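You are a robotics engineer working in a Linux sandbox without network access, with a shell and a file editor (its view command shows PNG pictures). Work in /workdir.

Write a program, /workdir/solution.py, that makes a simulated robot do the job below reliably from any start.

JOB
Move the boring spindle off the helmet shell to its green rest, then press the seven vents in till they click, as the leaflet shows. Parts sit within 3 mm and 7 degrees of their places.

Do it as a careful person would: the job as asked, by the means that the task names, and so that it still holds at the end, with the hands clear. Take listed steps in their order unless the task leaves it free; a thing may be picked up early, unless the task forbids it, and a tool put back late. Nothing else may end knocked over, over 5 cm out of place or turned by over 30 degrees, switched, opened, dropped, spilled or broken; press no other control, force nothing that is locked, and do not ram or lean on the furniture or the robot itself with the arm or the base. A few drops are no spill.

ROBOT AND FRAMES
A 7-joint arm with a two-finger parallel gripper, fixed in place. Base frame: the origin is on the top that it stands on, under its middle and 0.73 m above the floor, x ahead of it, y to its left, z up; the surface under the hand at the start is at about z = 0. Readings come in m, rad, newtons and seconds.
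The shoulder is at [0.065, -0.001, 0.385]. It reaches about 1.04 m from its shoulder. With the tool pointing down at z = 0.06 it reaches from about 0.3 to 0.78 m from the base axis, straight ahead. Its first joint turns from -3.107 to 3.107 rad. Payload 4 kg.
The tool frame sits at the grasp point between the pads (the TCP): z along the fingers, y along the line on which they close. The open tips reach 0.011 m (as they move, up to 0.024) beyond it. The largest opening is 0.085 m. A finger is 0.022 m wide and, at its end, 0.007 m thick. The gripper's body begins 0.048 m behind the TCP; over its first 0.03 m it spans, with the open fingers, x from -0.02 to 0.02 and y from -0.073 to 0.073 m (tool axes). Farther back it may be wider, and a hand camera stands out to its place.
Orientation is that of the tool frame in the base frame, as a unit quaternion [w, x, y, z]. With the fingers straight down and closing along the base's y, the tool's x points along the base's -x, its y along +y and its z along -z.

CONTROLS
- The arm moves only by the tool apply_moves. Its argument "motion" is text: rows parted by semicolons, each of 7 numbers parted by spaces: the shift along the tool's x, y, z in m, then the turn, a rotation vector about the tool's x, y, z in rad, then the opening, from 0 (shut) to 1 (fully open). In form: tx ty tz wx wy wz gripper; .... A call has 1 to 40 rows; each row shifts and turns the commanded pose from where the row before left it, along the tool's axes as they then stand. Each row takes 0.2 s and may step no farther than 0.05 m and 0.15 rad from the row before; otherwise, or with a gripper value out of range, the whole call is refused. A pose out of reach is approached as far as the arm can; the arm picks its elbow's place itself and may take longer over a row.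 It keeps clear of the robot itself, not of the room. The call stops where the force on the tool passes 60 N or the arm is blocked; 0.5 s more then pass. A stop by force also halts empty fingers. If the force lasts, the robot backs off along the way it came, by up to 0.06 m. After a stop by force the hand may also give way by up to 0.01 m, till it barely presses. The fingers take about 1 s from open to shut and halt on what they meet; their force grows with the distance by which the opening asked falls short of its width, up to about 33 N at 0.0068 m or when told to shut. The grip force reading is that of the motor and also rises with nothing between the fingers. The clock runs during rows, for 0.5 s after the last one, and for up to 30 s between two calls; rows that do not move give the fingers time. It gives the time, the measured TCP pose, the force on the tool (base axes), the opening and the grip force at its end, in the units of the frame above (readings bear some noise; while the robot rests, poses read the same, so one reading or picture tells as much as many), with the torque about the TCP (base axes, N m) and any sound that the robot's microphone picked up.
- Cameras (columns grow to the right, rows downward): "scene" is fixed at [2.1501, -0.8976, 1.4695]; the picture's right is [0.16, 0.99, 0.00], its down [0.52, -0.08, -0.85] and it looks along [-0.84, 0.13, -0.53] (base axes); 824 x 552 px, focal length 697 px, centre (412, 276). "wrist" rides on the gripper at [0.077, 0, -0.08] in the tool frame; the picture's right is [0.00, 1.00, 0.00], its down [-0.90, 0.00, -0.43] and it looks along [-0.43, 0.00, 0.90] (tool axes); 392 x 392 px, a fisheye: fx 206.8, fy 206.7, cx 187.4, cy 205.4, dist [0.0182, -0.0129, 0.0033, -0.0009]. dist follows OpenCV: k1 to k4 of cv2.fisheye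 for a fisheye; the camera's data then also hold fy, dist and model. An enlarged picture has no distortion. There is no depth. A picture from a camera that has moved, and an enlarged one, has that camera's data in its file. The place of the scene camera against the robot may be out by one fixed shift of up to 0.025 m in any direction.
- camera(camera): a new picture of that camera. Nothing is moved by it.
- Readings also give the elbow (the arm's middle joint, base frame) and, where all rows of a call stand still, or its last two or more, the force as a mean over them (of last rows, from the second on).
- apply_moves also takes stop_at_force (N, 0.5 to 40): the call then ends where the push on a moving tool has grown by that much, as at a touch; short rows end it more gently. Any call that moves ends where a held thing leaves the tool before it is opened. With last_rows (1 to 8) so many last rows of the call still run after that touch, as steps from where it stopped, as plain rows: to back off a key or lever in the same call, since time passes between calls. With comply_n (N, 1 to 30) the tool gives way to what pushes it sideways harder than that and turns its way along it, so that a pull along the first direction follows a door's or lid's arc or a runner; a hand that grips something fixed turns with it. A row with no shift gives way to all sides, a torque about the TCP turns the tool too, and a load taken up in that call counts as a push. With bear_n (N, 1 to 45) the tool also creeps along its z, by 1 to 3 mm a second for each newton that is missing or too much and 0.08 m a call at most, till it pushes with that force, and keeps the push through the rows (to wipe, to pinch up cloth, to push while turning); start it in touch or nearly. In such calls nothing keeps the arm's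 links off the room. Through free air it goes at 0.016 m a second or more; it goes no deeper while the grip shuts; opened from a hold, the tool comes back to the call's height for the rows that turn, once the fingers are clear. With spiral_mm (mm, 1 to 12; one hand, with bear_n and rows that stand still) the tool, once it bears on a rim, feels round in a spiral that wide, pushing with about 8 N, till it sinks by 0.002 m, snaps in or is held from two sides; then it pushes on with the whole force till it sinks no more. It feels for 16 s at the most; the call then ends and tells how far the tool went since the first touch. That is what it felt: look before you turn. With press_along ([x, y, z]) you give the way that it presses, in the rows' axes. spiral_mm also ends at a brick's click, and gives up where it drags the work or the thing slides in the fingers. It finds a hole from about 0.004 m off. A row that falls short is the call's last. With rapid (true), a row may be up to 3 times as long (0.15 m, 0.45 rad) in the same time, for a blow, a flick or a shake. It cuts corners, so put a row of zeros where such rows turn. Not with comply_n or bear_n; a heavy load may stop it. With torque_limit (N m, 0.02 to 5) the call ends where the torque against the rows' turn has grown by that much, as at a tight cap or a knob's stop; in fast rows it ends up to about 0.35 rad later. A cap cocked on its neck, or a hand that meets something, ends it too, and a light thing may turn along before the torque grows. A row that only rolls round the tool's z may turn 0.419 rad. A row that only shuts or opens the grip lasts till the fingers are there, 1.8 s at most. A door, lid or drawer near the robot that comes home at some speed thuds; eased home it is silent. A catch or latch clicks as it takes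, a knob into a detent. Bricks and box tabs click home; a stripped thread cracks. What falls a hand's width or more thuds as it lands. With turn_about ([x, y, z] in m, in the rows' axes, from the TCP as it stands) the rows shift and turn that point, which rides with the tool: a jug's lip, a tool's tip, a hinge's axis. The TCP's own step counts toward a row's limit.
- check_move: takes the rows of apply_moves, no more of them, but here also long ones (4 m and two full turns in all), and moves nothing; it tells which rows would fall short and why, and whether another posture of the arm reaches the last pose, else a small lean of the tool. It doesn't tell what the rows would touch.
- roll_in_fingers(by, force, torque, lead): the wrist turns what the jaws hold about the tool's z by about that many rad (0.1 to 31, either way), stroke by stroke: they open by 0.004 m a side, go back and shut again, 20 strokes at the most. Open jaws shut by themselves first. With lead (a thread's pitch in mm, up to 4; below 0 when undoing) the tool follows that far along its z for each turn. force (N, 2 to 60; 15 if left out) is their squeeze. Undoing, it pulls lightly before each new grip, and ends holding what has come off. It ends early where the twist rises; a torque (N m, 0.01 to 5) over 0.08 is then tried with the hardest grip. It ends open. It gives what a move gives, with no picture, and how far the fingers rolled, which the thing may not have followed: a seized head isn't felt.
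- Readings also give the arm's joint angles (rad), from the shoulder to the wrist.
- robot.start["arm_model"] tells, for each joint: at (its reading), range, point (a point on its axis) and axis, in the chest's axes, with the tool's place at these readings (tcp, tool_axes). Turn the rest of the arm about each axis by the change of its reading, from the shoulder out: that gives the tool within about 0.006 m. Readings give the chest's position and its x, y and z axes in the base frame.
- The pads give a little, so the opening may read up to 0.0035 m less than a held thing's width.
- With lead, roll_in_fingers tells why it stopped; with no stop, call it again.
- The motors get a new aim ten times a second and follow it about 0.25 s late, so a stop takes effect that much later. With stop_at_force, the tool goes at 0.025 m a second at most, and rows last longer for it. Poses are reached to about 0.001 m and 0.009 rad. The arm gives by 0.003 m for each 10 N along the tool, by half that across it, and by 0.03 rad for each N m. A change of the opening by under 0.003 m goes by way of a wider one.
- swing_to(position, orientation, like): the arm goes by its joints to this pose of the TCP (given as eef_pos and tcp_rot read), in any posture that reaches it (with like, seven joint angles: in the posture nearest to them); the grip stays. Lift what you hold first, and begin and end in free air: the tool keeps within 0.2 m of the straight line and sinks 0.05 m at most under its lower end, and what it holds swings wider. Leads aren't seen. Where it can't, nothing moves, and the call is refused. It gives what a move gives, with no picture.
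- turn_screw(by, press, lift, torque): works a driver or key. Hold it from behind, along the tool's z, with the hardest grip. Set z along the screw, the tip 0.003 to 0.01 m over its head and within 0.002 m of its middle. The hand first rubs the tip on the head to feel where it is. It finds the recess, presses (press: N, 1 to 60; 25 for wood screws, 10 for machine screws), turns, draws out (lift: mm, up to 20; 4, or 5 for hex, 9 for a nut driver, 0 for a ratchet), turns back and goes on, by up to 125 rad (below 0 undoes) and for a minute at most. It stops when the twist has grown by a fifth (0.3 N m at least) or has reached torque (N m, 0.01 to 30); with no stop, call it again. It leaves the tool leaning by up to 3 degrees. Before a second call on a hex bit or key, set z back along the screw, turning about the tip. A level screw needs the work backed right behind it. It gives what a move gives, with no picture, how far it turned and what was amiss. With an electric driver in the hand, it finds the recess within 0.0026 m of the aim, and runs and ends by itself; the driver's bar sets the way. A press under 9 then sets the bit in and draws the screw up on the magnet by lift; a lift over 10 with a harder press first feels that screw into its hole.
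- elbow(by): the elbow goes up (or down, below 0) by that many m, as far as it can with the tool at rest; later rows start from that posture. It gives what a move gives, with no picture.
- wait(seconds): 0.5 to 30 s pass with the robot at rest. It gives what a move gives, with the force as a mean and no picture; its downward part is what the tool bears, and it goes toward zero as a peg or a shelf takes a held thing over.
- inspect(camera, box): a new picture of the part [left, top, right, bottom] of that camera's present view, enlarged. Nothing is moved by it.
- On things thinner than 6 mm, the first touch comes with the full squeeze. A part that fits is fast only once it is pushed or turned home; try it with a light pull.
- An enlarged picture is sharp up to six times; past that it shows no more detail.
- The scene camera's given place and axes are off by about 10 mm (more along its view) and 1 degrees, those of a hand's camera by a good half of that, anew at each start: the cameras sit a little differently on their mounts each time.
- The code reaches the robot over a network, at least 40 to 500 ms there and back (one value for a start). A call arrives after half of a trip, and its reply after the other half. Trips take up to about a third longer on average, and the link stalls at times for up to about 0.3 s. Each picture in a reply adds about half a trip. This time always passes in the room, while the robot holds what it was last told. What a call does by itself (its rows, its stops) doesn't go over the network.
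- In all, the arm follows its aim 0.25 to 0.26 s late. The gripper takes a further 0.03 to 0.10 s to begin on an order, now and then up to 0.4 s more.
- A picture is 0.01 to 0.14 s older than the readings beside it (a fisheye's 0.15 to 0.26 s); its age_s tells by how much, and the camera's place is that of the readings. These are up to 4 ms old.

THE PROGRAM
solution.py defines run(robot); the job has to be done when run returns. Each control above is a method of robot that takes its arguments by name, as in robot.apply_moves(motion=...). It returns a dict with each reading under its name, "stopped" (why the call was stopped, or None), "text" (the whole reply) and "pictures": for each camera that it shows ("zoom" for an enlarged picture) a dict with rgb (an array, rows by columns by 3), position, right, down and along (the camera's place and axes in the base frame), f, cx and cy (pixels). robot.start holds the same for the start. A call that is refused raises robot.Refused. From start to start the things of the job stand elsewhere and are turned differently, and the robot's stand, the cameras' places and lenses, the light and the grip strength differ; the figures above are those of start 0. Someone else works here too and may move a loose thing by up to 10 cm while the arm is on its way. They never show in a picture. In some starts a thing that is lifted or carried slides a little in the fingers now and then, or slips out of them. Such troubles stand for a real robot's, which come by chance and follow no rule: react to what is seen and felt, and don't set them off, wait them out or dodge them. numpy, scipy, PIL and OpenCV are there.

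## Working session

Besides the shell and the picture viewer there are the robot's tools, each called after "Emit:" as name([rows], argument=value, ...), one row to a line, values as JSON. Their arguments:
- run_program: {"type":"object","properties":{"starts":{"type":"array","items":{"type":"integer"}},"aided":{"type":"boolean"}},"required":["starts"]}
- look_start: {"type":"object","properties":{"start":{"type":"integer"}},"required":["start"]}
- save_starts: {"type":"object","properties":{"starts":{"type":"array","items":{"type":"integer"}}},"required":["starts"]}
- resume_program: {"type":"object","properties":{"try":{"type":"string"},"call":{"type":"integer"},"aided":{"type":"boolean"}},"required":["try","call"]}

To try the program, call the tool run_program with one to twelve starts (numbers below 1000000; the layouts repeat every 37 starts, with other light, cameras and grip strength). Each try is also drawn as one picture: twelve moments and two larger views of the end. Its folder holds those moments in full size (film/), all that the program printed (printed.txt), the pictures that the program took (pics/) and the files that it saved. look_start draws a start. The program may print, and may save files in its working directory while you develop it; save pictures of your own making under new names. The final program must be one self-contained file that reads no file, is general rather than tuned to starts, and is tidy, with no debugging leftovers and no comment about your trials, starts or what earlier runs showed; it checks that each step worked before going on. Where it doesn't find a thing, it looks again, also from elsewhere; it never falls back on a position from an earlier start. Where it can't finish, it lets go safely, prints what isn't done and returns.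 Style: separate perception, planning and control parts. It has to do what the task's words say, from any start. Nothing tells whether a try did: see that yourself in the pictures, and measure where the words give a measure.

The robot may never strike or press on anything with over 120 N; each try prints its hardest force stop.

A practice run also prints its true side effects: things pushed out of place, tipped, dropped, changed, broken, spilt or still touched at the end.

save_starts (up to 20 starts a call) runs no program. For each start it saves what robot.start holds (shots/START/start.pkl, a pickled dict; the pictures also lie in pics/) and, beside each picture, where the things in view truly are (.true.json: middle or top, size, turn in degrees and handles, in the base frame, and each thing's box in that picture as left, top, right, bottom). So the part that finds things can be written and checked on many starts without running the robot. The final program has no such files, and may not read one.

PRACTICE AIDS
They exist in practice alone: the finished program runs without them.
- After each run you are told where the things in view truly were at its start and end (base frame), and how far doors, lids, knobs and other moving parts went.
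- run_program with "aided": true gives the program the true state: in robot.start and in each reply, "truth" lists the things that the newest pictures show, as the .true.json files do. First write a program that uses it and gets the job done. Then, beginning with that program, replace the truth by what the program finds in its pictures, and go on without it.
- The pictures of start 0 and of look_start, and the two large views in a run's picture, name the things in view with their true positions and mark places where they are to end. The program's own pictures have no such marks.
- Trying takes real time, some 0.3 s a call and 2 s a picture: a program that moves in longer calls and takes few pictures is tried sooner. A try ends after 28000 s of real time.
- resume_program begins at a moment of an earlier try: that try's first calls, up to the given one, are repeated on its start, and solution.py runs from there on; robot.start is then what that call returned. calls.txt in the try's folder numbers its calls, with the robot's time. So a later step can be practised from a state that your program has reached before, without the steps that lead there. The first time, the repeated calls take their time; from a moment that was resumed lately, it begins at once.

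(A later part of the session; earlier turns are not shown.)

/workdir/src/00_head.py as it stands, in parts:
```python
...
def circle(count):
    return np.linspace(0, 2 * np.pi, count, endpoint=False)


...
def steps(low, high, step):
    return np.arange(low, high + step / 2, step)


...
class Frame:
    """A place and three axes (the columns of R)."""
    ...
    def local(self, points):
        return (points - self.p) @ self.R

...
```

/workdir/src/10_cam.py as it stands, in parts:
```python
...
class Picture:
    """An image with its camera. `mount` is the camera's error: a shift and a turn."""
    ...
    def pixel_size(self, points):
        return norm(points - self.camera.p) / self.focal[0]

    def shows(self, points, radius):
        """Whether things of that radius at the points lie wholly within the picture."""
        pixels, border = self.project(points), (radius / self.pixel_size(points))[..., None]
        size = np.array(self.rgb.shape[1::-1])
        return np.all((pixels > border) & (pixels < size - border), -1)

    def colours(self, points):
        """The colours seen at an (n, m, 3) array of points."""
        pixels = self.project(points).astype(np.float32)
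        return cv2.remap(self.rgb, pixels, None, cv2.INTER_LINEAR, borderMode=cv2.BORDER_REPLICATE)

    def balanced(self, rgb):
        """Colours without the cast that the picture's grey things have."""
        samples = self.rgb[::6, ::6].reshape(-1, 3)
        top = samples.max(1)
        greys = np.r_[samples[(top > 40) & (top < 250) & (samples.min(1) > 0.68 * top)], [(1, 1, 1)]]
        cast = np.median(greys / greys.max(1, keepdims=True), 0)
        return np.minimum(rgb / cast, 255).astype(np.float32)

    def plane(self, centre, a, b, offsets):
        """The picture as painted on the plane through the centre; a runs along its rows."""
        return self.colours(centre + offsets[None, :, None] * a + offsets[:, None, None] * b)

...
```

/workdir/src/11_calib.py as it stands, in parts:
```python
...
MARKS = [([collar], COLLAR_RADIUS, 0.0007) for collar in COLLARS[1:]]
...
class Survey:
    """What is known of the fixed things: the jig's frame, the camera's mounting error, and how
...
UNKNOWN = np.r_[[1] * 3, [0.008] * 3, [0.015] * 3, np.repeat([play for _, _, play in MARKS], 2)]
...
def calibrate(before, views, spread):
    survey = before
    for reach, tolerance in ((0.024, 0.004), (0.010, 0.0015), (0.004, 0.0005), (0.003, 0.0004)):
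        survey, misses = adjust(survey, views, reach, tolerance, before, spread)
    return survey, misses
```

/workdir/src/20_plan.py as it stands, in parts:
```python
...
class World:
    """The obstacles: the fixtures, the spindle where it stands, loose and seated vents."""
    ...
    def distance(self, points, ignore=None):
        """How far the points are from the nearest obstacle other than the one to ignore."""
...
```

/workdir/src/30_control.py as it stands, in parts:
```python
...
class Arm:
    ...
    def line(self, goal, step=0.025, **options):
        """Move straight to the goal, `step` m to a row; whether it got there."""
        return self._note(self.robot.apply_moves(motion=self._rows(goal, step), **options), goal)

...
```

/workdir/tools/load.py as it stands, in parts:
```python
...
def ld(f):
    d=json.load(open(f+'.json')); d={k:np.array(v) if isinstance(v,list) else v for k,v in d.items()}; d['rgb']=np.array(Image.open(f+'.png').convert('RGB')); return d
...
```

```bash
cd /workdir && cat src/10_cam.py src/11_calib.py src/13_spindle.py
```

```text
# ======================================================================================
# Perception
# ======================================================================================

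class Picture:
    """An image with its camera. `mount` is the camera's error: a shift and a turn."""

    def __init__(self, data, mount=np.zeros(6)):
        self.data = data
        self.rgb = np.asarray(data["rgb"], np.float32)
        axes = Rotation.from_matrix(np.c_[data["right"], data["down"], data["along"]])
        self.given = Frame(np.array(data["position"], float), axes.as_matrix())
        self.camera = Frame(self.given.out(mount[:3]), self.given.R @ turn(mount[3:]))
        self.focal = np.array([data["f"], data.get("fy", data["f"])])
        self.middle = np.array([data["cx"], data["cy"]]) - 0.5
        self.fisheye = data.get("model") == "fisheye"

    def _stretch(self, theta):
        return np.polyval(np.r_[self.data["dist"][::-1], 1], theta ** 2)

    def project(self, points):
        v = self.camera.local(points)
        if not self.fisheye:
            return v[..., :2] / np.maximum(v[..., 2:], 1e-6) * self.focal + self.middle
        theta = np.arctan2(norm(v[..., :2]), v[..., 2])
        return unit(v[..., :2]) * (theta * self._stretch(theta))[..., None] * self.focal + self.middle

    def rays(self, pixels):
        xy = (np.asarray(pixels, float) - self.middle) / self.focal
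        if not self.fisheye:
            return unit(np.concatenate([xy, np.ones_like(xy[..., :1])], -1)) @ self.camera.R.T
        theta = norm(xy)
        for _ in range(6):
            theta = norm(xy) / self._stretch(theta)
        theta = theta[..., None]
        return np.concatenate([unit(xy) * np.sin(theta), np.cos(theta)], -1) @ self.camera.R.T

    def on_plane(self, pixels, height):
        rays = self.rays(pixels)
        return self.camera.p + rays * (height - self.camera.p[2]) / rays[..., 2:]

    def pixel_size(self, points):
        return norm(points - self.camera.p) / self.focal[0]

    def shows(self, points, radius):
        """Whether things of that radius at the points lie wholly within the picture."""
        pixels, border = self.project(points), (radius / self.pixel_size(points))[..., None]
        size = np.array(self.rgb.shape[1::-1])
        return np.all((pixels > border) & (pixels < size - border), -1)

    def colours(self, points):
        """The colours seen at an (n, m, 3) array of points."""
        pixels = self.project(points).astype(np.float32)
        return cv2.remap(self.rgb, pixels, None, cv2.INTER_LINEAR, borderMode=cv2.BORDER_REPLICATE)

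    def balanced(self, rgb):
        """Colours without the cast that the picture's grey things have."""
        samples = self.rgb[::6, ::6].reshape(-1, 3)
        top = samples.max(1)
        greys = np.r_[samples[(top > 40) & (top < 250) & (samples.min(1) > 0.68 * top)], [(1, 1, 1)]]
        cast = np.median(greys / greys.max(1, keepdims=True), 0)
        return np.minimum(rgb / cast, 255).astype(np.float32)

    def plane(self, centre, a, b, offsets):
        """The picture as painted on the plane through the centre; a runs along its rows."""
        return self.colours(centre + offsets[None, :, None] * a + offsets[:, None, None] * b)

    def patch(self, point, step, half):
        """A pinhole picture aimed at the point, with `step` m to a pixel there."""
        along = unit(point - self.camera.p)
        right = unit(np.cross(self.camera.R[:, 1], along))
        down = np.cross(along, right)
        fine = max(1, round(step / self.pixel_size(point)))
        size = 2 * int(half / step)
        offsets = (np.arange(size * fine) + 0.5 - size * fine / 2) * step / fine
        rgb = cv2.resize(self.plane(point, right, down, offsets), (size, size),
                         interpolation=cv2.INTER_AREA)
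        return Picture(dict(rgb=rgb, position=self.camera.p, right=right, down=down, along=along,
                            f=norm(point - self.camera.p) / step, cx=size / 2, cy=size / 2))


def sample(image, pixels):
    return map_coordinates(image, [pixels[..., 1], pixels[..., 0]], order=1, mode="nearest")


HUES = {"red": (-16, 12), "orange": (10, 40), "yellow": (36, 72), "green": (110, 170), "blue": (185, 250)}


def has_colour(rgb, name):
    """Which of the balanced colours are of that name. Glare pales them and turns orange yellow."""
    hue, saturation, value = np.moveaxis(cv2.cvtColor(rgb / 255, cv2.COLOR_RGB2HSV), -1, 0)
    glare = value > 0.97
    coloured = saturation > np.where(glare, 0.12, 0.25)
    if name == "white":
        return ~coloured & (value > 0.15)
    low, high = HUES[name]
    if name == "orange":
        high = np.where(glare & (saturation < 0.36), 63, high)
    return coloured & (value > 0.12) & ((hue - low) % 360 < high - low)


def blobs(picture, colour):
    """The patches of a colour: a picture of their numbers, their widths and their middles."""
    mask = binary_fill_holes(has_colour(picture.balanced(picture.rgb), colour)).astype(np.uint8)
    mask = cv2.morphologyEx(mask, cv2.MORPH_OPEN, np.ones((3, 3), np.uint8))
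    _, numbers, stats, middles = cv2.connectedComponentsWithStats(mask)
    return numbers - 1, np.sqrt(stats[1:, cv2.CC_STAT_AREA]), middles[1:]


def sightings(picture, colour, width, low, high):
    """Where there may be a thing of that colour and width, between two heights: (place, misfit)."""
    found = []
    for pixels, middle in zip(*blobs(picture, colour)[1:]):
        ray = picture.rays(middle)
        height = picture.camera.p[2] + ray[2] * picture.focal[0] * width / pixels
        place = picture.on_plane(middle, np.clip(height, low, high))
        misfit = abs(np.log(pixels * picture.pixel_size(place) / width))
        if ray[2] < -0.1 and misfit < 0.6:
            found.append((place, misfit))
    return found


def find_jig(picture):
    """The jig's frame, roughly, from the spindle's orange cap and the green rest; or None."""
    cap_height, rest_height = COLLARS[0].centre[2] + CAP_MIDDLE, REST_TOP[2] - REST_DEPTH / 3
    best, least = None, np.inf
    for cap, cap_misfit in sightings(picture, "orange", SPINDLE_WIDTH, cap_height, cap_height):
        for rest, rest_misfit in sightings(picture, "green", 0.04, rest_height, rest_height):
            span = (rest - cap)[:2]
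            stretch = abs(norm(span) - norm(REST_TOP[:2]))
            misfit = cap_misfit + rest_misfit + stretch / 0.03
            if stretch < 0.035 and misfit < least:
                yaw = np.arctan2(span[1], span[0]) - np.arctan2(REST_TOP[1], REST_TOP[0])
                best, least = level_frame(cap[0], cap[1], yaw), misfit
    return best


# The round marks that the camera is calibrated on, in groups that are fixed to each other:
# (marks, their radius, how far the group may stand from its drawn place).
MARKS = [([collar], COLLAR_RADIUS, 0.0007) for collar in COLLARS[1:]]
MARKS += [([Part(hole, UP) for hole in holes], RACK_HOLE_RADIUS, 0.002) for holes in RACKS]
MARKS += [([Part(REST_TOP, UP, "green")], REST_RADIUS, 0.002)]


@dataclass
class Survey:
    """What is known of the fixed things: the jig's frame, the camera's mounting error, and how
    far each group of marks stands from its drawn place."""
    jig: Frame
    mount: np.ndarray
    offsets: np.ndarray

    def numbers(self):
        yaw = np.arctan2(self.jig.R[1, 0], self.jig.R[0, 0])
        return np.r_[self.jig.p[:2], yaw, self.mount, self.offsets.ravel()]

    @staticmethod
    def from_numbers(x):
        return Survey(level_frame(*x[:3]), x[3:9], x[9:].reshape(-1, 2))

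    def discs(self):
        """The marks in the base frame, with their radii."""
        return [(mark.shifted(offset @ across(mark.axis)).out_of(self.jig), radius)
                for (marks, radius, _), offset in zip(MARKS, self.offsets) for mark in marks]

    def collars(self):
        return [COLLARS[0].out_of(self.jig)] + [disc for disc, _ in self.discs()[:len(COLLARS) - 1]]

    def seat(self, number):
        """Where the vent of that number is to sit."""
        collar = self.collars()[number]
        return collar.shifted(collar.axis * HEAD_HALF)

    def rest(self):
        return self.discs()[-1][0].centre


def sight_disc(picture, disc, radius, reach):
    """The pixel of the middle of a dark or green disc that is within `reach` of its place."""
    step, band = 0.0004, np.clip(reach / 5, 0.001, 0.003)
    a, b = across(disc.axis)
    n, m = int(reach / step), int((radius + 2 * band) / step)
    rgb = np.log(picture.plane(disc.centre, a, b, np.arange(-n - m, n + m + 1) * step) + 20)
    shade = rgb[..., 0] - rgb[..., 1] if disc.colour == "green" else rgb.mean(-1)
    offsets = np.arange(-m, m + 1) * step
    beyond = (np.hypot(*np.meshgrid(offsets, offsets)) - radius) / band
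    kernel = beyond * np.exp(-beyond ** 2)
    kernel /= np.where(kernel > 0, kernel[kernel > 0].sum(), -kernel[kernel < 0].sum())
    contrast = cv2.matchTemplate(shade, kernel.astype(np.float32), cv2.TM_CCORR)
    _, top, _, (u, v) = cv2.minMaxLoc(contrast)
    if top < 0.12 or not (0 < u < 2 * n and 0 < v < 2 * n):
        return None
    du, dv = ((high - low) / (2 * (2 * top - low - high) + 1e-9) for low, high in
              (contrast[v, [u - 1, u + 1]], contrast[[v - 1, v + 1], u]))
    return picture.project(disc.centre + step * ((u - n + du) * a + (v - n + dv) * b))


def adjust(survey, views, reach, tolerance, before, spread):
    """Sight the discs in the views (picture data, which discs are unhidden in it) and fit the
    survey to them, within about `spread` of the one before. Returns it and the sightings' misses."""
    seen = []
    for data, unhidden in views:
        picture = Picture(data, survey.mount)
        for index, (disc, radius) in enumerate(survey.discs()):
            facing = angle(disc.axis, picture.camera.p - disc.centre) < 0.85
            if unhidden[index] and facing and picture.shows(disc.centre, radius + 0.004):
                pixel = sight_disc(picture, disc, radius, reach)
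                if pixel is not None:
                    seen.append((index, picture.given.p, picture.given.R,
                                 picture.rays(pixel) @ picture.camera.R))
    if len(seen) < 2:
        return survey, np.full(1, np.inf)
    index, eyes, axes, rays = (np.array(column) for column in zip(*seen))

    def misses(x):
        guess = Survey.from_numbers(x)
        points = np.array([disc.centre for disc, _ in guess.discs()])[index]
        ahead = np.einsum("ni,nij->nj", points - eyes, axes) - guess.mount[:3]
        return np.cross(ahead @ turn(guess.mount[3:]), rays)

    def strain(x):
        return np.r_[np.arctan(misses(x).ravel() / tolerance), 0.3 * wrap(x - before.numbers()) / spread]

    fit = least_squares(strain, survey.numbers(), x_scale=0.01)
    return Survey.from_numbers(fit.x), norm(misses(fit.x))


# How far a survey's numbers may be out: at first, and when only the jig may have been nudged.
UNKNOWN = np.r_[[1] * 3, [0.008] * 3, [0.015] * 3, np.repeat([play for _, _, play in MARKS], 2)]
NUDGED = np.r_[0.02, 0.02, 0.03, UNKNOWN[3:] / 300]


def calibrate(before, views, spread):
    survey = before
    for reach, tolerance in ((0.024, 0.004), (0.010, 0.0015), (0.004, 0.0005), (0.003, 0.0004)):
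        survey, misses = adjust(survey, views, reach, tolerance, before, spread)
    return survey, misses


def spindle_rings():
    """Points on the spindle's rings in its own frame, ring by ring: their outward directions,
    and the normals of the faces under and over them."""
    corner = np.linspace(0, np.pi / 2, 7)
    turns = np.concatenate([k * np.pi / 2 + np.r_[corner, [np.pi / 2] * 7] for k in range(4)])
    out = np.c_[np.cos(turns), np.sin(turns), 0 * turns]
    quarter = np.c_[np.r_[[1] * 7, np.linspace(1, -1, 9)[1:-1]], np.ones(14), np.zeros(14)]
    core = np.concatenate([quarter @ turn(UP * k * np.pi / 2).T for k in range(4)])
    half, radius, height = SPINDLE_PROFILE.T[..., None, None]
    points = core * (half - radius) + out * radius + UP * height
    line = np.r_[[(0, -SPINDLE_BIT)], SPINDLE_PROFILE[:, ::2], [(0, SPINDLE_TOP)]]
    widening, rise = unit(np.diff(line, axis=0)).T[..., None, None]
    faces = out * rise - UP * widening
    return points, np.broadcast_to(out, points.shape), faces[:-1], faces[1:]


RING_POINTS, RING_OUT, RING_UNDER, RING_OVER = spindle_rings()
RING_LENGTHS = norm(np.roll(RING_POINTS, 1, 1) - np.roll(RING_POINTS, -1, 1)) / 2


def spindle_distance(local):
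    """About how far points in the spindle's own frame are from it."""
    half, radius = (np.interp(local[..., 2], SPINDLE_PROFILE[:, 2], column)
                    for column in SPINDLE_PROFILE.T[:2])
    aside = norm(np.maximum(np.abs(local[..., :2]) - (half - radius)[..., None], 0)) - radius
    return np.maximum(aside, np.maximum(local[..., 2] - SPINDLE_TOP, -SPINDLE_BIT - local[..., 2]))


@dataclass(eq=False)
class Spindle(Frame):
    """The spindle's frame: the foot of its flange, with z towards the cap."""
    score: float = 0.0

    @property
    def centre(self):
        return self.out(SPINDLE_BALANCE * UP)

    @property
    def cap(self):
        return self.out(CAP_MIDDLE * UP)

    def moved(self, change):
        R = turn(change[3:]) @ self.R
        return replace(self, p=self.centre + change[:3] - SPINDLE_BALANCE * R[:, 2], R=R)

    def edges(self, eye):
        """Points, tangents and weights of the edges that are seen from the eye."""
        eye = self.local(eye)
        sight = unit(eye - RING_POINTS)
        under, over = dot(sight, RING_UNDER) > 0.03, dot(sight, RING_OVER) > 0.03
        clearness = np.where(under & over, 0.15, 1.0)
        clearness[[-4, -3]] = 1
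        seen = under | over
        points, tangents = [RING_POINTS[seen]], [np.cross(UP, RING_OUT[seen])]
        weights = [(clearness * RING_LENGTHS)[seen]]
        for low, high in zip(RING_POINTS, RING_POINTS[1:]):
            length = high[0, 2] - low[0, 2]
            if length > 0.003:
                bearings = np.cross(unit((low - eye) * [1, 1, 0]), unit(eye * [1, 1, 0]))[:, 2]
                count = int(length / 0.003)
                for k in (bearings.argmin(), bearings.argmax()):
                    points.append(np.linspace(low[k], high[k], count + 2)[1:-1])
                    tangents.append(np.tile(UP, (count, 1)))
                    weights.append(np.full(count, 0.003))
        points, tangents, weights = map(np.concatenate, (points, tangents, weights))
        rays = points[:, None] + unit(eye - points)[:, None] * np.geomspace(0.001, 0.15, 24)[:, None]
        seen = spindle_distance(rays).min(1) > -0.0003
        return self.out(points[seen]), tangents[seen] @ self.R.T, weights[seen]


def find_cap(picture, near, jig):
    """The likeliest place on the table, rather near the given one, of the orange cap; or None."""
    found = [(misfit + 2 * norm(place - near), place)
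             for place, misfit in sightings(picture, "orange", 0.041, 0.02, 0.33)
             if misfit < 0.4 and np.all(np.abs(jig.local(place)[:2]) < (0.6, 0.4))
             and angle(place - picture.camera.p, picture.camera.R[:, 2]) < 0.8]
    return min(found, key=lambda pair: pair[0])[1] if found else None


COMPASS = spokes(UP, 16)[:, :2]
SPINDLE_TURNS = np.concatenate([axes_along(axis) @ turn_about(UP, circle(6) / 4)
                                for axis in directions(12)])


class CapView:
    """A picture of the spindle near a point: its edges, and the outline of its orange cap."""

    def __init__(self, picture, point):
        self.patch = picture.patch(point, 0.0005, 0.17)
        self.edges = EdgeMap(self.patch, 1.0, 0.8)
        numbers, widths, middles = blobs(self.patch, "orange")
        self.shows_cap = len(widths) > 0 and widths.max() > 20
        if self.shows_cap:
            k = np.argmax(widths - 0.2 * norm(middles - self.patch.middle))
            self.extents = (np.argwhere(numbers == k)[:, ::-1] @ COMPASS.T).max(0) + 0.5
            self.ray = self.patch.rays(middles[k])

    def misses(self, cap, R):
        """By how many pixels a cap at that place, turned so, would reach past the one seen,
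        towards each point of the compass."""
        points = RING_POINTS[-3:].reshape(-1, 3) - CAP_MIDDLE * UP
        sight = np.einsum("...i,...ij->...j", self.patch.camera.p - cap, R)[..., None, :] - points
        facing = [dot(sight, faces[-3:].reshape(-1, 3)) > 0 for faces in (RING_UNDER, RING_OVER)]
        points = cap[..., None, :] + np.any(facing, 0)[..., None] * points @ np.swapaxes(R, -1, -2)
        return (self.patch.project(points) @ COMPASS.T).max(-2) - self.extents

    def misfit(self, cap, R):
        return np.minimum(np.abs(self.misses(cap, R)), 20).mean(-1) / 25 if self.shows_cap else 0.0


def settle_spindle(views, rivals):
    """The one of the rivals that fits the views best after settling."""
    settled = [settle([view.edges for view in views], rival, [12, 9, 6, 4, 3, 2, 2],
                      np.diag([0.001] * 3 + [0.02] * 3)) for rival in rivals]
    return max(settled, key=lambda s: s.score - np.mean([view.misfit(s.cap, s.R) for view in views]))


def meeting_point(eyes, rays):
    """The point nearest to all the rays."""
    flatten = np.eye(3) - rays[:, :, None] * rays[:, None]
    return np.linalg.lstsq(flatten.sum(0), np.einsum("nij,nj->i", flatten, eyes), rcond=None)[0]


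def fit_spindle(views):
    """The spindle in any posture, from two or more views of its cap. The cap's outlines give
    the candidates, and the edges of the whole choose among them."""
    def misses(cap, R):
        return np.stack([view.misses(cap, R) for view in views], -2)

    def under(cap, R):
        return Spindle(cap - CAP_MIDDLE * R[:, 2], R)

    cap = meeting_point(np.array([view.patch.camera.p for view in views]),
                        np.array([view.ray for view in views]))
    unshifted = misses(cap, SPINDLE_TURNS) @ (np.eye(16) - COMPASS @ COMPASS.T / 8)
    rivals = []
    for R in SPINDLE_TURNS[np.argsort(np.abs(unshifted).sum((1, 2)))[:60]]:
        if len(rivals) < 6 and all(angle(R[:, 2], other.R[:, 2]) > 0.4 for other in rivals):
            x = least_squares(lambda x: misses(cap + x[:3], turn(x[3:]) @ R).ravel(), np.zeros(6),
                              loss="soft_l1", x_scale=[0.001] * 3 + [0.05] * 3, max_nfev=20).x
            rivals.append(under(cap + x[:3], turn(x[3:]) @ R))
    best = settle_spindle(views, rivals)
    swung = turn(0.2 * spokes(best.R[:, 2], 6)) @ best.R
    return settle_spindle(views, [best] + [under(best.cap, R) for R in swung])


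def spindle_in_hand(picture, tool, held):
    """How the spindle sits in the fingers (tool frame), having slid or swung from `held`."""
    x, z, swing = grid(steps(-0.03, 0.03, 0.003), steps(-0.009, 0.03, 0.003), steps(-0.8, 0.8, 0.08)).T
    swings = turn_about(EY, swing)
    places, turns = tool.out(swings @ held.p + np.c_[x, 0 * x, z]), tool.R @ swings @ held.R
    expected = held.out_of(tool)
    view = CapView(picture, expected.out(0.11 * UP))
    coarse = EdgeMap(view.patch, 1.5, 4.0)
    points, _, _, doubled, weights = coarse.outline(expected)
    pixels = view.patch.project(places[:, None] + expected.local(points) @ np.swapaxes(turns, 1, 2))
    merit = sum(sample(coarse.direction[..., k], pixels) * doubled[:, k] for k in (0, 1)) @ weights
    merit -= 0.3 * view.misfit(places + CAP_MIDDLE * turns[..., 2], turns)
    rivals = [expected]
    for k in np.argsort(-merit)[:40]:
        if len(rivals) < 7 and all(norm(places[k] - other.p) > 0.008 for other in rivals[1:]):
            rivals.append(Spindle(places[k], turns[k]))
    return settle_spindle([view], rivals).within(tool)
```

```bash
cd /workdir && cat tools/build.py tools/load.py tools/show.py; ls tools exp runs; ls src
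```

```text
import glob,sys,re
s=''.join(open(f).read() for f in sorted(glob.glob('/workdir/src/*.py')))
if len(sys.argv)>1 and sys.argv[1]=='final':
    s=''.join(l for l in s.splitlines(True) if not l.rstrip().endswith('#dbg'))
else:
    s+='''

import pickle, time
np.set_printoptions(precision=4, suppress=True, linewidth=200)
def log(*a):
    with open("log.txt", "a") as f: print(*a, file=f)
    if str(a[0]).startswith(("SETBACK", "calibrated", "resurvey", "put down")): print(*[str(x)[:70] for x in a[:3]], flush=True)
def keep(name, x): pickle.dump((x[0].jig.p, x[0].jig.R, x[1]), open(name + ".pkl", "wb"))
TRUTH = {"all": []}
class Spy:
    def __init__(self, robot): self.__dict__["r"] = robot
    def __getattr__(self, name):
        f = getattr(self.r, name)
        if not callable(f) or name == "Refused": return f
        def call(**k):
            reply = f(**k)
            if reply.get("truth") and name in ("camera", "inspect"): TRUTH["all"] = reply["truth"]
            if "heard" in reply["text"] and name == "wait": log("   heard while waiting", reply["text"].partition("heard")[2][:30])
            return reply
        return call
def true_thing(name): return [(t["centre"], t["yaw"], t["tilt"]) for t in TRUTH["all"] if name in t["name"]]
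def true_error(vent, frame=None):
    best = None
    for t in TRUTH["all"]:
        if t["name"].endswith(" vent"):
            a, y = np.radians(t["tilt"]), np.radians(t["yaw"])
            axis = np.array([np.sin(a) * np.cos(y), np.sin(a) * np.sin(y), np.cos(a)])
            d = vent.centre - 0.0045 * vent.axis - np.array(t["centre"])
            if best is None or norm(d) < best[0]: best = (norm(d), d if frame is None else d @ frame.R, t, axis)
    if best is None: return ""
    return f"| true {best[2]['name'][:3]} err {np.round(best[1] * 1000, 1)} tilt {best[2]['tilt']} (mine {np.degrees(angle(vent.axis, UP)):.0f}) yaw {best[2]['yaw']}"
plain_run = run
def run(robot):
    plain_run(Spy(robot))
'''
    if len(sys.argv)>1: s+=open(sys.argv[1]).read()
open('/workdir/solution.py','w').write(s); print(len(s.splitlines()),'lines')
import sys,pickle,time,json,glob,os
for _f in sorted(glob.glob('/workdir/src/*.py')): exec(compile(open(_f).read(),_f,'exec'))
np.set_printoptions(precision=4,suppress=True,linewidth=170)
from PIL import Image
def ld(f):
    d=json.load(open(f+'.json')); d={k:np.array(v) if isinstance(v,list) else v for k,v in d.items()}; d['rgb']=np.array(Image.open(f+'.png').convert('RGB')); return d
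def truth(s):
    t=json.load(open(f'/workdir/shots/{s%37}/pics/000_scene.true.json'))['things']; t2=json.load(open(f'/workdir/shots/{s%37}/pics/000_wrist.true.json'))['things']
    sp=[x for x in t+t2 if 'spindle' in x['name']][0]
    vs=[]
    for x in t+t2:
        if x['name'].endswith(' vent') and not any(x['centre']==y['centre'] for y in vs): vs.append(x)
    return level_frame(sp['centre'][0],sp['centre'][1],np.radians(sp['yaw'])),vs
def yaw_of(f): return np.degrees(np.arctan2(f.R[1,0],f.R[0,0]))
def log(*a): pass
def true_error(*a): return ''
import sys,glob
from PIL import Image,ImageDraw
r=sys.argv[1].split(':'); run=glob.glob(f'runs/{int(r[0]):03d}_start{r[1] if len(r)>1 else "*"}')[0]; a,b=int(sys.argv[2]),int(sys.argv[3]); cols=int(sys.argv[4]) if len(sys.argv)>4 else 5; sz=int(sys.argv[5]) if len(sys.argv)>5 else 300
fs=[f for f in sorted(glob.glob(run+'/pics/*.png'),key=lambda f:int(f.split('/')[-1].split('_')[0])) if a<=int(f.split('/')[-1].split('_')[0])<=b]
W=Image.new('RGB',(sz*cols,sz*((len(fs)+cols-1)//cols)))
for k,f in enumerate(fs):
    i=Image.open(f).convert('RGB'); s=min(i.size); i=i.crop(((i.width-s)//2,0,(i.width+s)//2,s)).resize((sz,sz),Image.LANCZOS)
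    ImageDraw.Draw(i).text((3,3),f.split('/')[-1],fill=(255,0,255)); W.paste(i,(sz*(k%cols),sz*(k//cols)))
W.save('view/a.png')
exp:
drops.py

runs:
002_start1
004_start0
005_start3
006_start8
007_start8
008_start8
009_start3
010_start8
011_start10
011_start2
011_start3
011_start5
012_start3
013_start2
014_start8
015_start0
015_start1
015_start10
015_start14
015_start19
015_start2
015_start21
015_start23
015_start27
015_start28
015_start3
015_start5
016_start2
016_start27
017_start1
017_start10
017_start14
017_start15
017_start21
017_start23
017_start8
017_start9

tools:
ba.py
build.py
lib.py
lib2.py
load.py
mont.py
ortho.py
ortho2.py
recon1.py
recon2.py
recon3.py
resume.py
show.py
summ.py
tcal.py
tgrip.py
tjig.py
tplan.py
tprof.py
tscan.py
tshape.py
tspin.py
tswing.py
tvent.py
00_head.py
10_cam.py
11_calib.py
12_vent.py
13_spindle.py
20_plan.py
30_control.py
40_job.py
```

View /workdir/start0/pics/000_scene.png

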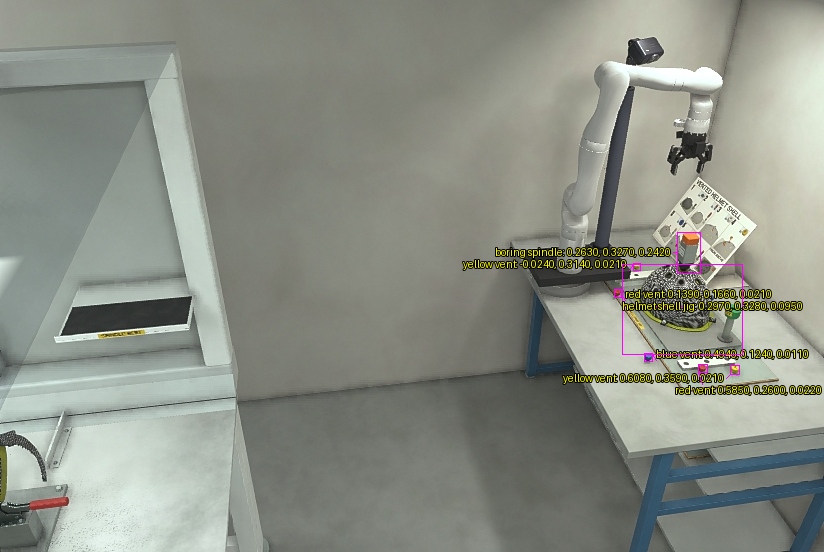

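```bash
cd /workdir && cat tools/ortho2.py | head -40; cat tools/tshape.py | head -60; ls runs/016_start2 | head; ls runs/016_start2/pics | head -40; cat exp/drops.py
```

```text
import sys,json; sys.path.insert(0,'tools')
from lib2 import *
from PIL import Image
def ortho(p,c,Rj,z,x0,x1,y0,y1,res):
    xs=np.arange(x0,x1,res); ys=np.arange(y1,y0,-res)
    X,Y=np.meshgrid(xs,ys); P=np.c_[X.ravel(),Y.ravel(),np.full(X.size,z)]@Rj.T+c
    u=project(p,P).astype(np.float32).reshape(*X.shape,2)
    im=cv2.remap(p['rgb'],u[...,0],u[...,1],cv2.INTER_CUBIC)
    for x in np.arange(np.ceil(x0*10)/10,x1-1e-6,0.1): im[::(2 if abs(x)<1e-6 else 6),int(round((x-x0)/res))]=(255,0,255)
    for y in np.arange(np.ceil(y0*10+1e-6)/10,y1,0.1): im[int(round((y1-y)/res)),::(2 if abs(y)<1e-6 else 6)]=(255,0,255)
    return im
if __name__=='__main__':
    top=[];rows=[]
    for s in (0,4,14,33,30):
        p=pickle.load(open(f'shots/{s}/start.pkl','rb'))['pictures']['wrist']
        top.append(ortho(p,np.zeros(3),np.eye(3),0.1,-0.2,0.2,-0.2,0.3,0.001)[:500,:400])
    ims=[]
    for s in (0,4,14,33,8,17,19,31,15,28,22,36):
        p=pickle.load(open(f'shots/{s}/start.pkl','rb'))['pictures']['wrist']
        sp=json.load(open(f'shots/{s}/pics/000_scene.true.json'))['things'][0]
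        ims.append(ortho(p,np.r_[sp['centre'][:2],0],rv([0,0,np.radians(sp['yaw'])]),0.0,-0.85,0.85,-0.6,0.6,0.0034)[:352,:500])
    Image.fromarray(np.vstack([np.hstack(top)]+[np.hstack(ims[i:i+4]) for i in (0,4,8)])).save('view/a.png')
exec(open('tools/load.py').read())
from PIL import ImageDraw
mount=np.array([0.0041,0.0058,0.0065,0.0036,0.0051,-0.0098])
c=np.array([0.297,-0.319,0.022]); 
ims=[]
for n in (84,104,88):
    pic=Picture(ld(f'runs/014_start8/pics/{n:03d}_zoom'),mount)
    print(pic.camera.p, pic.rgb.shape)
    for z in (0.022,0.044):
        y=np.radians(128-0)
        a=np.array([np.cos(y),np.sin(y),0]); 
        for name,a in (('a',np.array([np.cos(y+np.pi/2),np.sin(y+np.pi/2),0])),):
            b=np.cross(a,UP)
            offs=steps(-0.09,0.09,0.0002)
            im=pic.plane(np.r_[c[:2],z],a,b,offs)[275:625]
            im=Image.fromarray(im.astype(np.uint8)); d=ImageDraw.Draw(im)
            for k in range(0,901,50): d.line([(k,0),(k,12)],fill=(255,0,0)); d.text((k+2,12),str(int(k*0.2-90)),fill=(255,0,0))
            for k in range(25,350,50): d.line([(0,k),(12,k)],fill=(255,0,0))
            ims.append(im)
W=Image.new('RGB',(1802,1050))
for k,i in enumerate(ims): W.paste(i,(901*(k%2),350*(k//2)))
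W.save('view/a.png')
calib.pkl
calls.txt
film
film.png
log.txt
pics
printed.txt
solution.py
000_scene.json
000_scene.png
000_wrist.json
000_wrist.png
003_wrist.json
003_wrist.png
007_zoom.json
007_zoom.png
008_zoom.json
008_zoom.png
009_zoom.json
009_zoom.png
013_zoom.json
013_zoom.png
014_zoom.json
014_zoom.png
018_zoom.json
018_zoom.png
019_zoom.json
019_zoom.png
020_zoom.json
020_zoom.png
024_zoom.json
024_zoom.png
025_zoom.json
025_zoom.png
029_wrist.json
029_wrist.png
030_zoom.json
030_zoom.png
034_wrist.json
034_wrist.png
035_zoom.json
035_zoom.png
040_zoom.json
040_zoom.png
047_zoom.json
047_zoom.png
052_zoom.json
052_zoom.png

def run(robot):
    job = Job(Spy(robot)); arm = job.arm
    job.attempt(job.locate_jig, 2); job.attempt(job.calibrate_camera, 3)
    J, world = job.survey.jig, job.world
    rng = np.random.default_rng(int(abs(robot.start["eef_pos"][0]) * 1e5))
    def vents(reply): return [(t["name"].split()[0], np.array(t["centre"]), t["tilt"]) for t in reply["truth"] if t["name"].endswith(" vent")]
    def look():
        a = vents(robot.camera(camera="scene"))
        return a + [v for v in vents(robot.camera(camera="wrist")) if all(norm(v[1] - w[1]) > 0.005 for w in a)]
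    known = vents(robot.start)
    known += [v for v in look() if all(norm(v[1] - w[1]) > 0.005 for w in known)]
    tests = [("flat", h, m) for h, m in ((0.015, 0), (0.015, 1), (0.03, 1), (0.06, 0), (0.06, 1), (0.12, 0), (0.2, 0))] + [("dome", 0, 0)] * 7
    for kind, h, moving in tests:
        try:
            ok = [v for v in known if -0.05 < v[1][2] < 0.05 and 0.3 < norm(v[1][:2]) < 0.75]
            if not ok: break
            v = min(ok, key=lambda v: 0.01 * v[2] + rng.random() * 0.8)
            world.loose = [Vent(w[1] + 0.0045 * UP, UP, w[0]) for w in known if w[1][2] > -0.05]
            for w in world.loose:
                if norm(w.centre - v[1]) > 0.01: w.colour = "x"
            job.failed = []
            job.held = None
            job.search = lambda *a: None
            job.pick(v[0], np.zeros(len(LEANS)))
            known = [w for w in known if w is not v]
            if kind == "flat":
                spots = J.out(np.array([(0.2, -0.06, 0), (0.35, 0.1, 0), (0.1, 0.24, 0), (0.25, 0.24, 0), (-0.31, 0, 0), (0.1, -0.21, 0)]))
                spots = spots[(norm(spots[:, :2]) < 0.7) & (norm(spots[:, :2]) > 0.33)]
                if h > 0.05 and len(spots) > 1: spots = spots[J.local(spots)[:, 1] > -0.2]
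                at = spots[rng.integers(len(spots))]
                at = at + UP * (world.floor(at) + 0.016 + h)
                R = turn_about(UP, circle(12)) @ arm.aim.R
                options = stations(world, arm.posture, Frame(at - R @ job.held.centre, R), np.zeros(12), 0.0, 0.03, margin=0.003)
            else:
                seat = job.survey.seat(int(rng.integers(1, 7)))
                at = seat.centre + seat.axis * rng.choice([0.013, 0.013, 0.035])
                poses = placings(job.held, Part(at, seat.axis))
                options = stations(world, arm.posture, poses, np.zeros(24), 0.0, 0.03, margin=0.003)
            job.travel(options)
            if moving:
                way = arm.aim.R.T @ unit(np.cross(UP, at)) * rng.choice([-1, 1]) * 0.025
                row = lambda w, g: " ".join(f"{x:.5f}" for x in w) + f" 0 0 0 {g}"
                robot.apply_moves(motion=";".join([row(-way, 0)] * 2))
                r = robot.apply_moves(motion=";".join([row(way, 0)] + [row(way, 0.6)] * 3))
                arm.reply = r; arm.aim = arm.tool; arm.opening = 0.6 * FULL_OPENING
            else:
                arm.grip(0.05)
            held, job.held = job.held, None
            axis = arm.tool.R @ held.axis
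            arm.line(arm.aim.shifted(0.08 * UP)); arm.pause(4)
            new = [w for w in look() if w[0] == v[0] and all(norm(w[1] - k[1]) > 0.005 for k in known)]
            known += new[:1]
            print("DROP", kind, h, moving, J.local(at).round(3), "axis z", round(axis[2], 2), "->", [(J.local(w[1]).round(3), w[2], round(norm((w[1] - at)[:2]), 3)) for w in new], flush=True)
        except (Setback, robot.Refused) as e:
            print("skip", kind, h, str(e)[:40])
            if job.held and not arm.holding: print("slipped at", J.local(arm.tool.p).round(3))
            arm.grip(WIDE); job.held = None; arm.line(arm.aim.shifted(0.08 * UP)); arm.pause(3)
            known = look()
```

```bash
cd /workdir && cat > tools/tortho.py <<'EOF'
exec(open('tools/load.py').read())
from PIL import ImageDraw
run=sys.argv[1]; z=float(sys.argv[2])
p,R,views=pickle.load(open(run+'/calib.pkl','rb'))
sv,m=calibrate(Survey(Frame(p,R),np.zeros(6),np.zeros((len(MARKS),2))),views,UNKNOWN)
J=sv.jig
ims=[]
fs=sorted(glob.glob(run+'/pics/*_zoom.png'))[:int(sys.argv[3])]
corners=[(-0.112,0.088),(0.1,0.088),(-0.112,-0.088),(0.1,-0.088)]
rows=[]
for c in corners:
    row=[]
    pt=J.out([*c,z])
    for f in fs:
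        pic=Picture(ld(f[:-4]),sv.mount)
        e=J.local(pic.camera.p)
        out=np.sign(c)@(e[:2]-c)
        if pic.shows(pt,0.02) and World(J).distance(pt+np.linspace(0.25,1,10)[:,None]*(pic.camera.p-pt)).min()>0:
            im=pic.plane(pt,J.R[:,0],-J.R[:,1],steps(-0.04,0.04,0.0003))
            im=Image.fromarray(im.astype(np.uint8)); d=ImageDraw.Draw(im)
            for k in range(9):
                d.line([(k*33.3,0),(k*33.3,8)],fill=(255,0,255)); d.line([(0,k*33.3),(8,k*33.3)],fill=(255,0,255))
            d.ellipse([131,131,135,135],fill=(255,0,255)); d.text((10,250),f"{f[-12:-9]} eye {e.round(2)}",fill=(255,255,0))
            row.append((pic.pixel_size(pt),im))
    rows.append([i for _,i in sorted(row,key=lambda x:x[0])][:6])
W=Image.new('RGB',(268*6,268*4))
for r,row in enumerate(rows):
    for k,i in enumerate(row): W.paste(i,(268*k,268*r))
W.save('view/a.png')
EOF
python tools/tortho.py runs/016_start2 0.03 150
```

```text
(no output)
```

View /workdir/view/a.png

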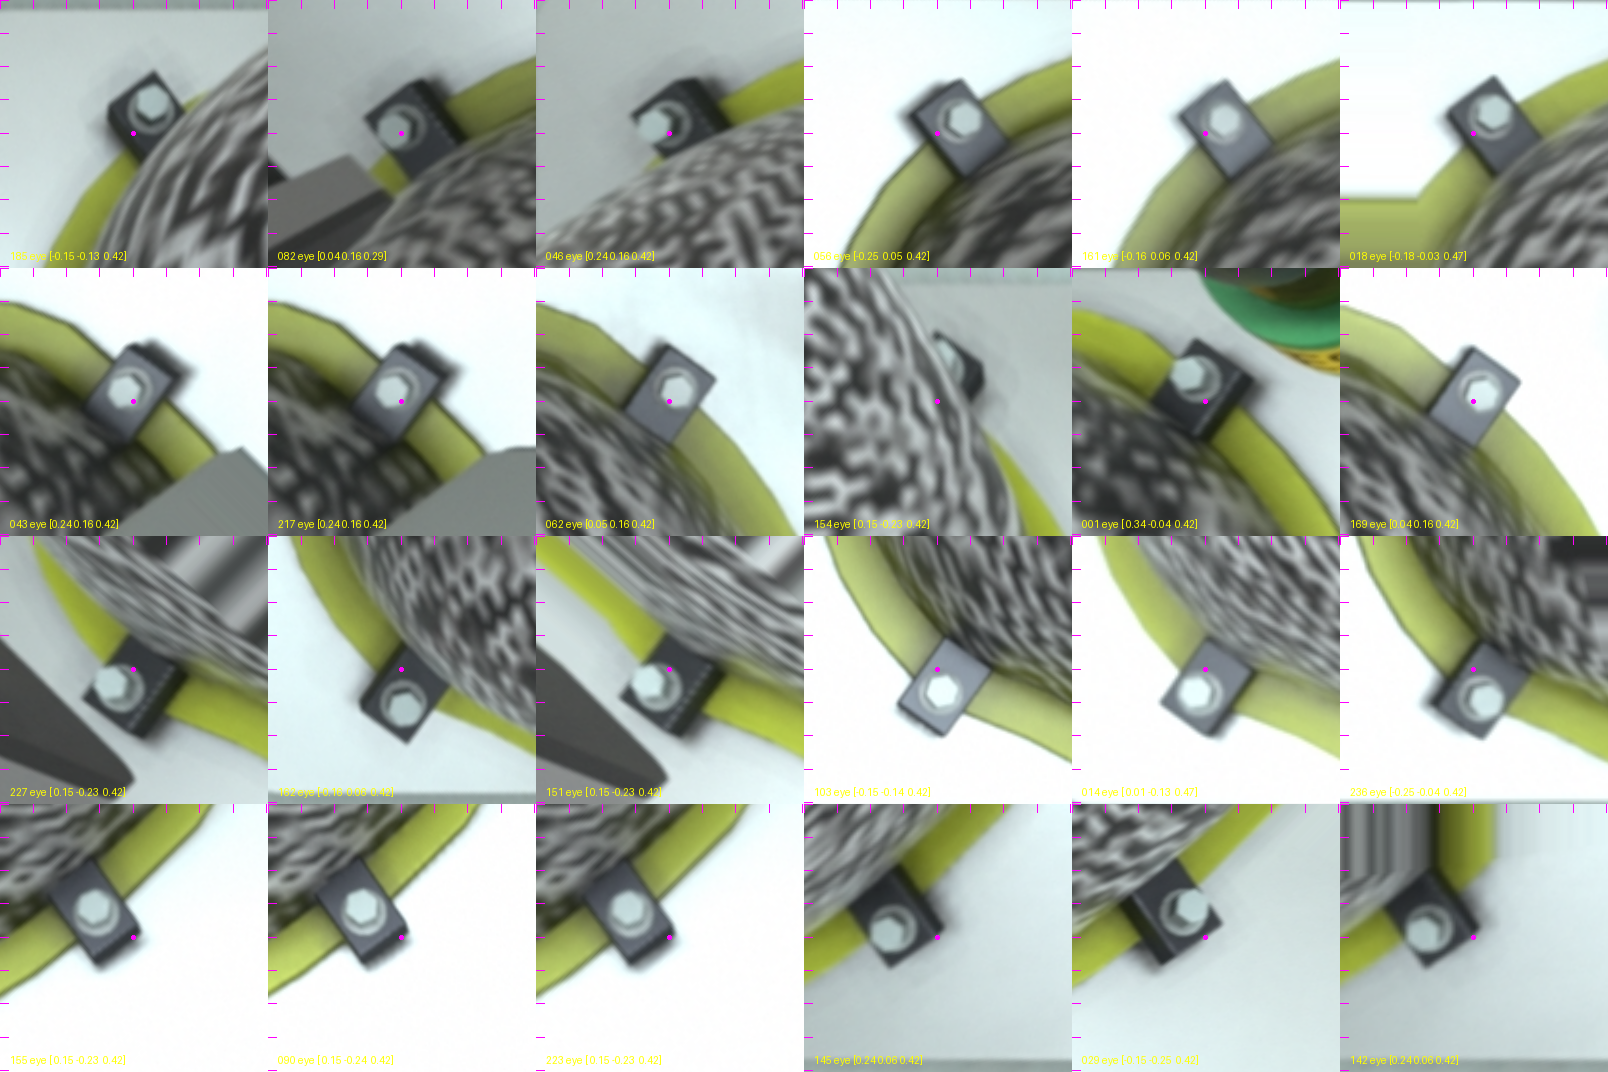

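```bash
cd /workdir && cat > tools/tskirt.py <<'EOF'
exec(open('tools/load.py').read())
from PIL import ImageDraw
out=[]
for run in ('runs/016_start2','runs/016_start27'):
    p,R,views=pickle.load(open(run+'/calib.pkl','rb'))
    sv,m=calibrate(Survey(Frame(p,R),np.zeros(6),np.zeros((len(MARKS),2))),views,UNKNOWN)
    J=sv.jig
    fs=sorted(glob.glob(run+'/pics/*_zoom.png'))[:200]
    th=circle(48); rr=steps(0.085,0.175,0.0005); z=0.025
    pts=J.out(np.stack([np.outer(np.cos(th),rr),np.outer(np.sin(th),rr),np.full((48,len(rr)),z)],-1))
    obs=[[] for _ in th]
    for f in fs:
        pic=Picture(ld(f[:-4]),sv.mount)
        rgb=pic.balanced(pic.colours(pts)); hsv=cv2.cvtColor(rgb/255,cv2.COLOR_RGB2HSV)
        m=(hsv[...,0]>50)&(hsv[...,0]<95)&(hsv[...,1]>0.22)&(hsv[...,2]>0.15)
        e=J.local(pic.camera.p)
        for k in range(48):
            if pic.shows(pts[k,[0,-1]],0.002).all() and 14<m[k].sum()<45:
                i=np.flatnonzero(m[k])
                if i[-1]-i[0]<m[k].sum()+3:
                    u=np.array([np.cos(th[k]),np.sin(th[k])])
                    obs[k].append((rr[i[0]],rr[i[-1]],(e[:2]@u-rr[i[-1]])/(e[2]-z)))
    for k in range(48):
        o=np.array(obs[k]).reshape(-1,3); o2=o[o[:,2]>-0.05]
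        print(round(np.degrees(th[k])),len(o),len(o2),*( (np.median(o2[:,:2],0)*1000).round(1) if len(o2) else ''), (np.median(o[:,1])*1000).round(1) if len(o) else '')
EOF
python tools/tskirt.py | pr -2 -t -w 100
```

```text
0 21 15 126.0 142.0 142.0			  0 15 11 124.5 142.0 142.0
7 28 18 130.5 145.5 145.5			  7 18 11 130.0 145.5 145.5
15 24 13 128.0 146.5 146.8			  15 21 10 128.3 146.8 147.0
22 23 15 129.0 143.5 144.0			  22 21 12 127.8 144.0 144.5
30 21 14 125.0 140.5 140.5			  30 20 12 122.3 141.0 141.3
37 15 14 121.5 137.0 137.0			  37 8 7 123.0 138.0 138.3
45 0 0						  45 3 1 118.5 129.5 134.5
52 22 17 118.0 133.5 133.8			  52 15 9 115.0 133.5 134.0
60 22 10 115.8 131.5 131.8			  60 13 8 112.3 131.0 132.0
68 21 8 107.5 126.5 126.5			  68 14 10 106.0 126.0 126.0
75 15 8 103.0 123.8 123.5			  75 10 5 103.5 123.0 123.5
82 14 9 102.5 123.5 122.8			  82 13 9 102.5 122.5 122.5
90 13 8 103.5 122.5 122.5			  90 13 9 104.0 122.0 122.5
97 11 6 104.0 123.8 123.0			  97 12 8 104.0 123.0 123.0
105 9 2 107.8 125.0 125.0			  105 15 7 106.0 125.0 125.0
112 8 2 111.0 127.3 127.8			  112 13 5 106.5 128.0 127.5
120 9 3 113.5 130.0 131.0			  120 12 6 112.0 131.0 130.5
127 10 3 117.0 133.5 134.5			  127 12 3 114.0 135.0 134.5
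135 11 3 121.5 134.5 138.0			  135 13 3 120.5 139.0 139.0
142 1 1 133.0 141.5 141.5			  142 1 0 113.0
150 10 6 126.5 145.0 145.0			  150 10 2 130.0 146.0 146.0
158 8 6 129.5 147.0 147.0			  158 9 3 128.0 148.0 148.0
165 7 6 130.8 147.5 147.5			  165 3 1 134.0 148.5 148.5
172 6 5 131.5 148.0 148.0			  172 5 2 133.0 149.5 149.5
180 6 5 134.5 148.5 148.5			  180 6 1 136.0 149.5 149.8
188 6 5 134.5 150.0 149.8			  188 4 1 137.0 151.0 151.3
195 7 4 136.0 153.3 153.5			  195 5 1 137.5 153.5 154.0
202 8 3 135.5 153.0 153.0			  202 6 2 135.8 154.0 154.0
210 10 4 132.5 151.3 151.5			  210 5 1 133.5 152.0 152.0
217 0 0						  217 0 0
225 6 4 123.3 143.0 143.0			  225 5 2 125.5 142.8 143.5
232 5 3 117.0 137.0 137.0			  232 6 3 117.5 137.5 137.8
240 9 5 115.5 134.5 134.5			  240 11 6 116.0 135.5 135.5
247 8 2 111.8 130.5 130.5			  247 7 2 109.3 129.8 130.5
255 3 0 157.5					  255 1 0 125.5
262 3 0 149.5					  262 1 0 153.5
270 5 0 149.5					  270 2 0 152.0
278 4 0 151.0					  278 2 0 154.0
285 2 0 154.8					  285 3 0 157.5
292 1 0 163.0					  292 2 0 166.0
300 9 4 102.5 119.0 119.0			  300 8 7 101.5 118.5 118.5
307 12 4 104.0 118.0 118.5			  307 13 12 101.3 118.5 118.5
315 2 0 120.0					  315 0 0
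322 10 10 108.8 120.0 120.0			  322 8 8 107.5 121.3 121.3
330 16 12 109.8 124.3 124.5			  330 12 10 107.3 124.5 124.3
338 18 14 114.8 129.5 129.5			  338 10 7 113.5 129.5 129.3
345 15 12 116.3 132.8 132.5			  345 12 9 115.0 133.0 132.8
352 16 14 118.5 136.5 136.5			  352 12 9 118.5 136.5 136.0
```

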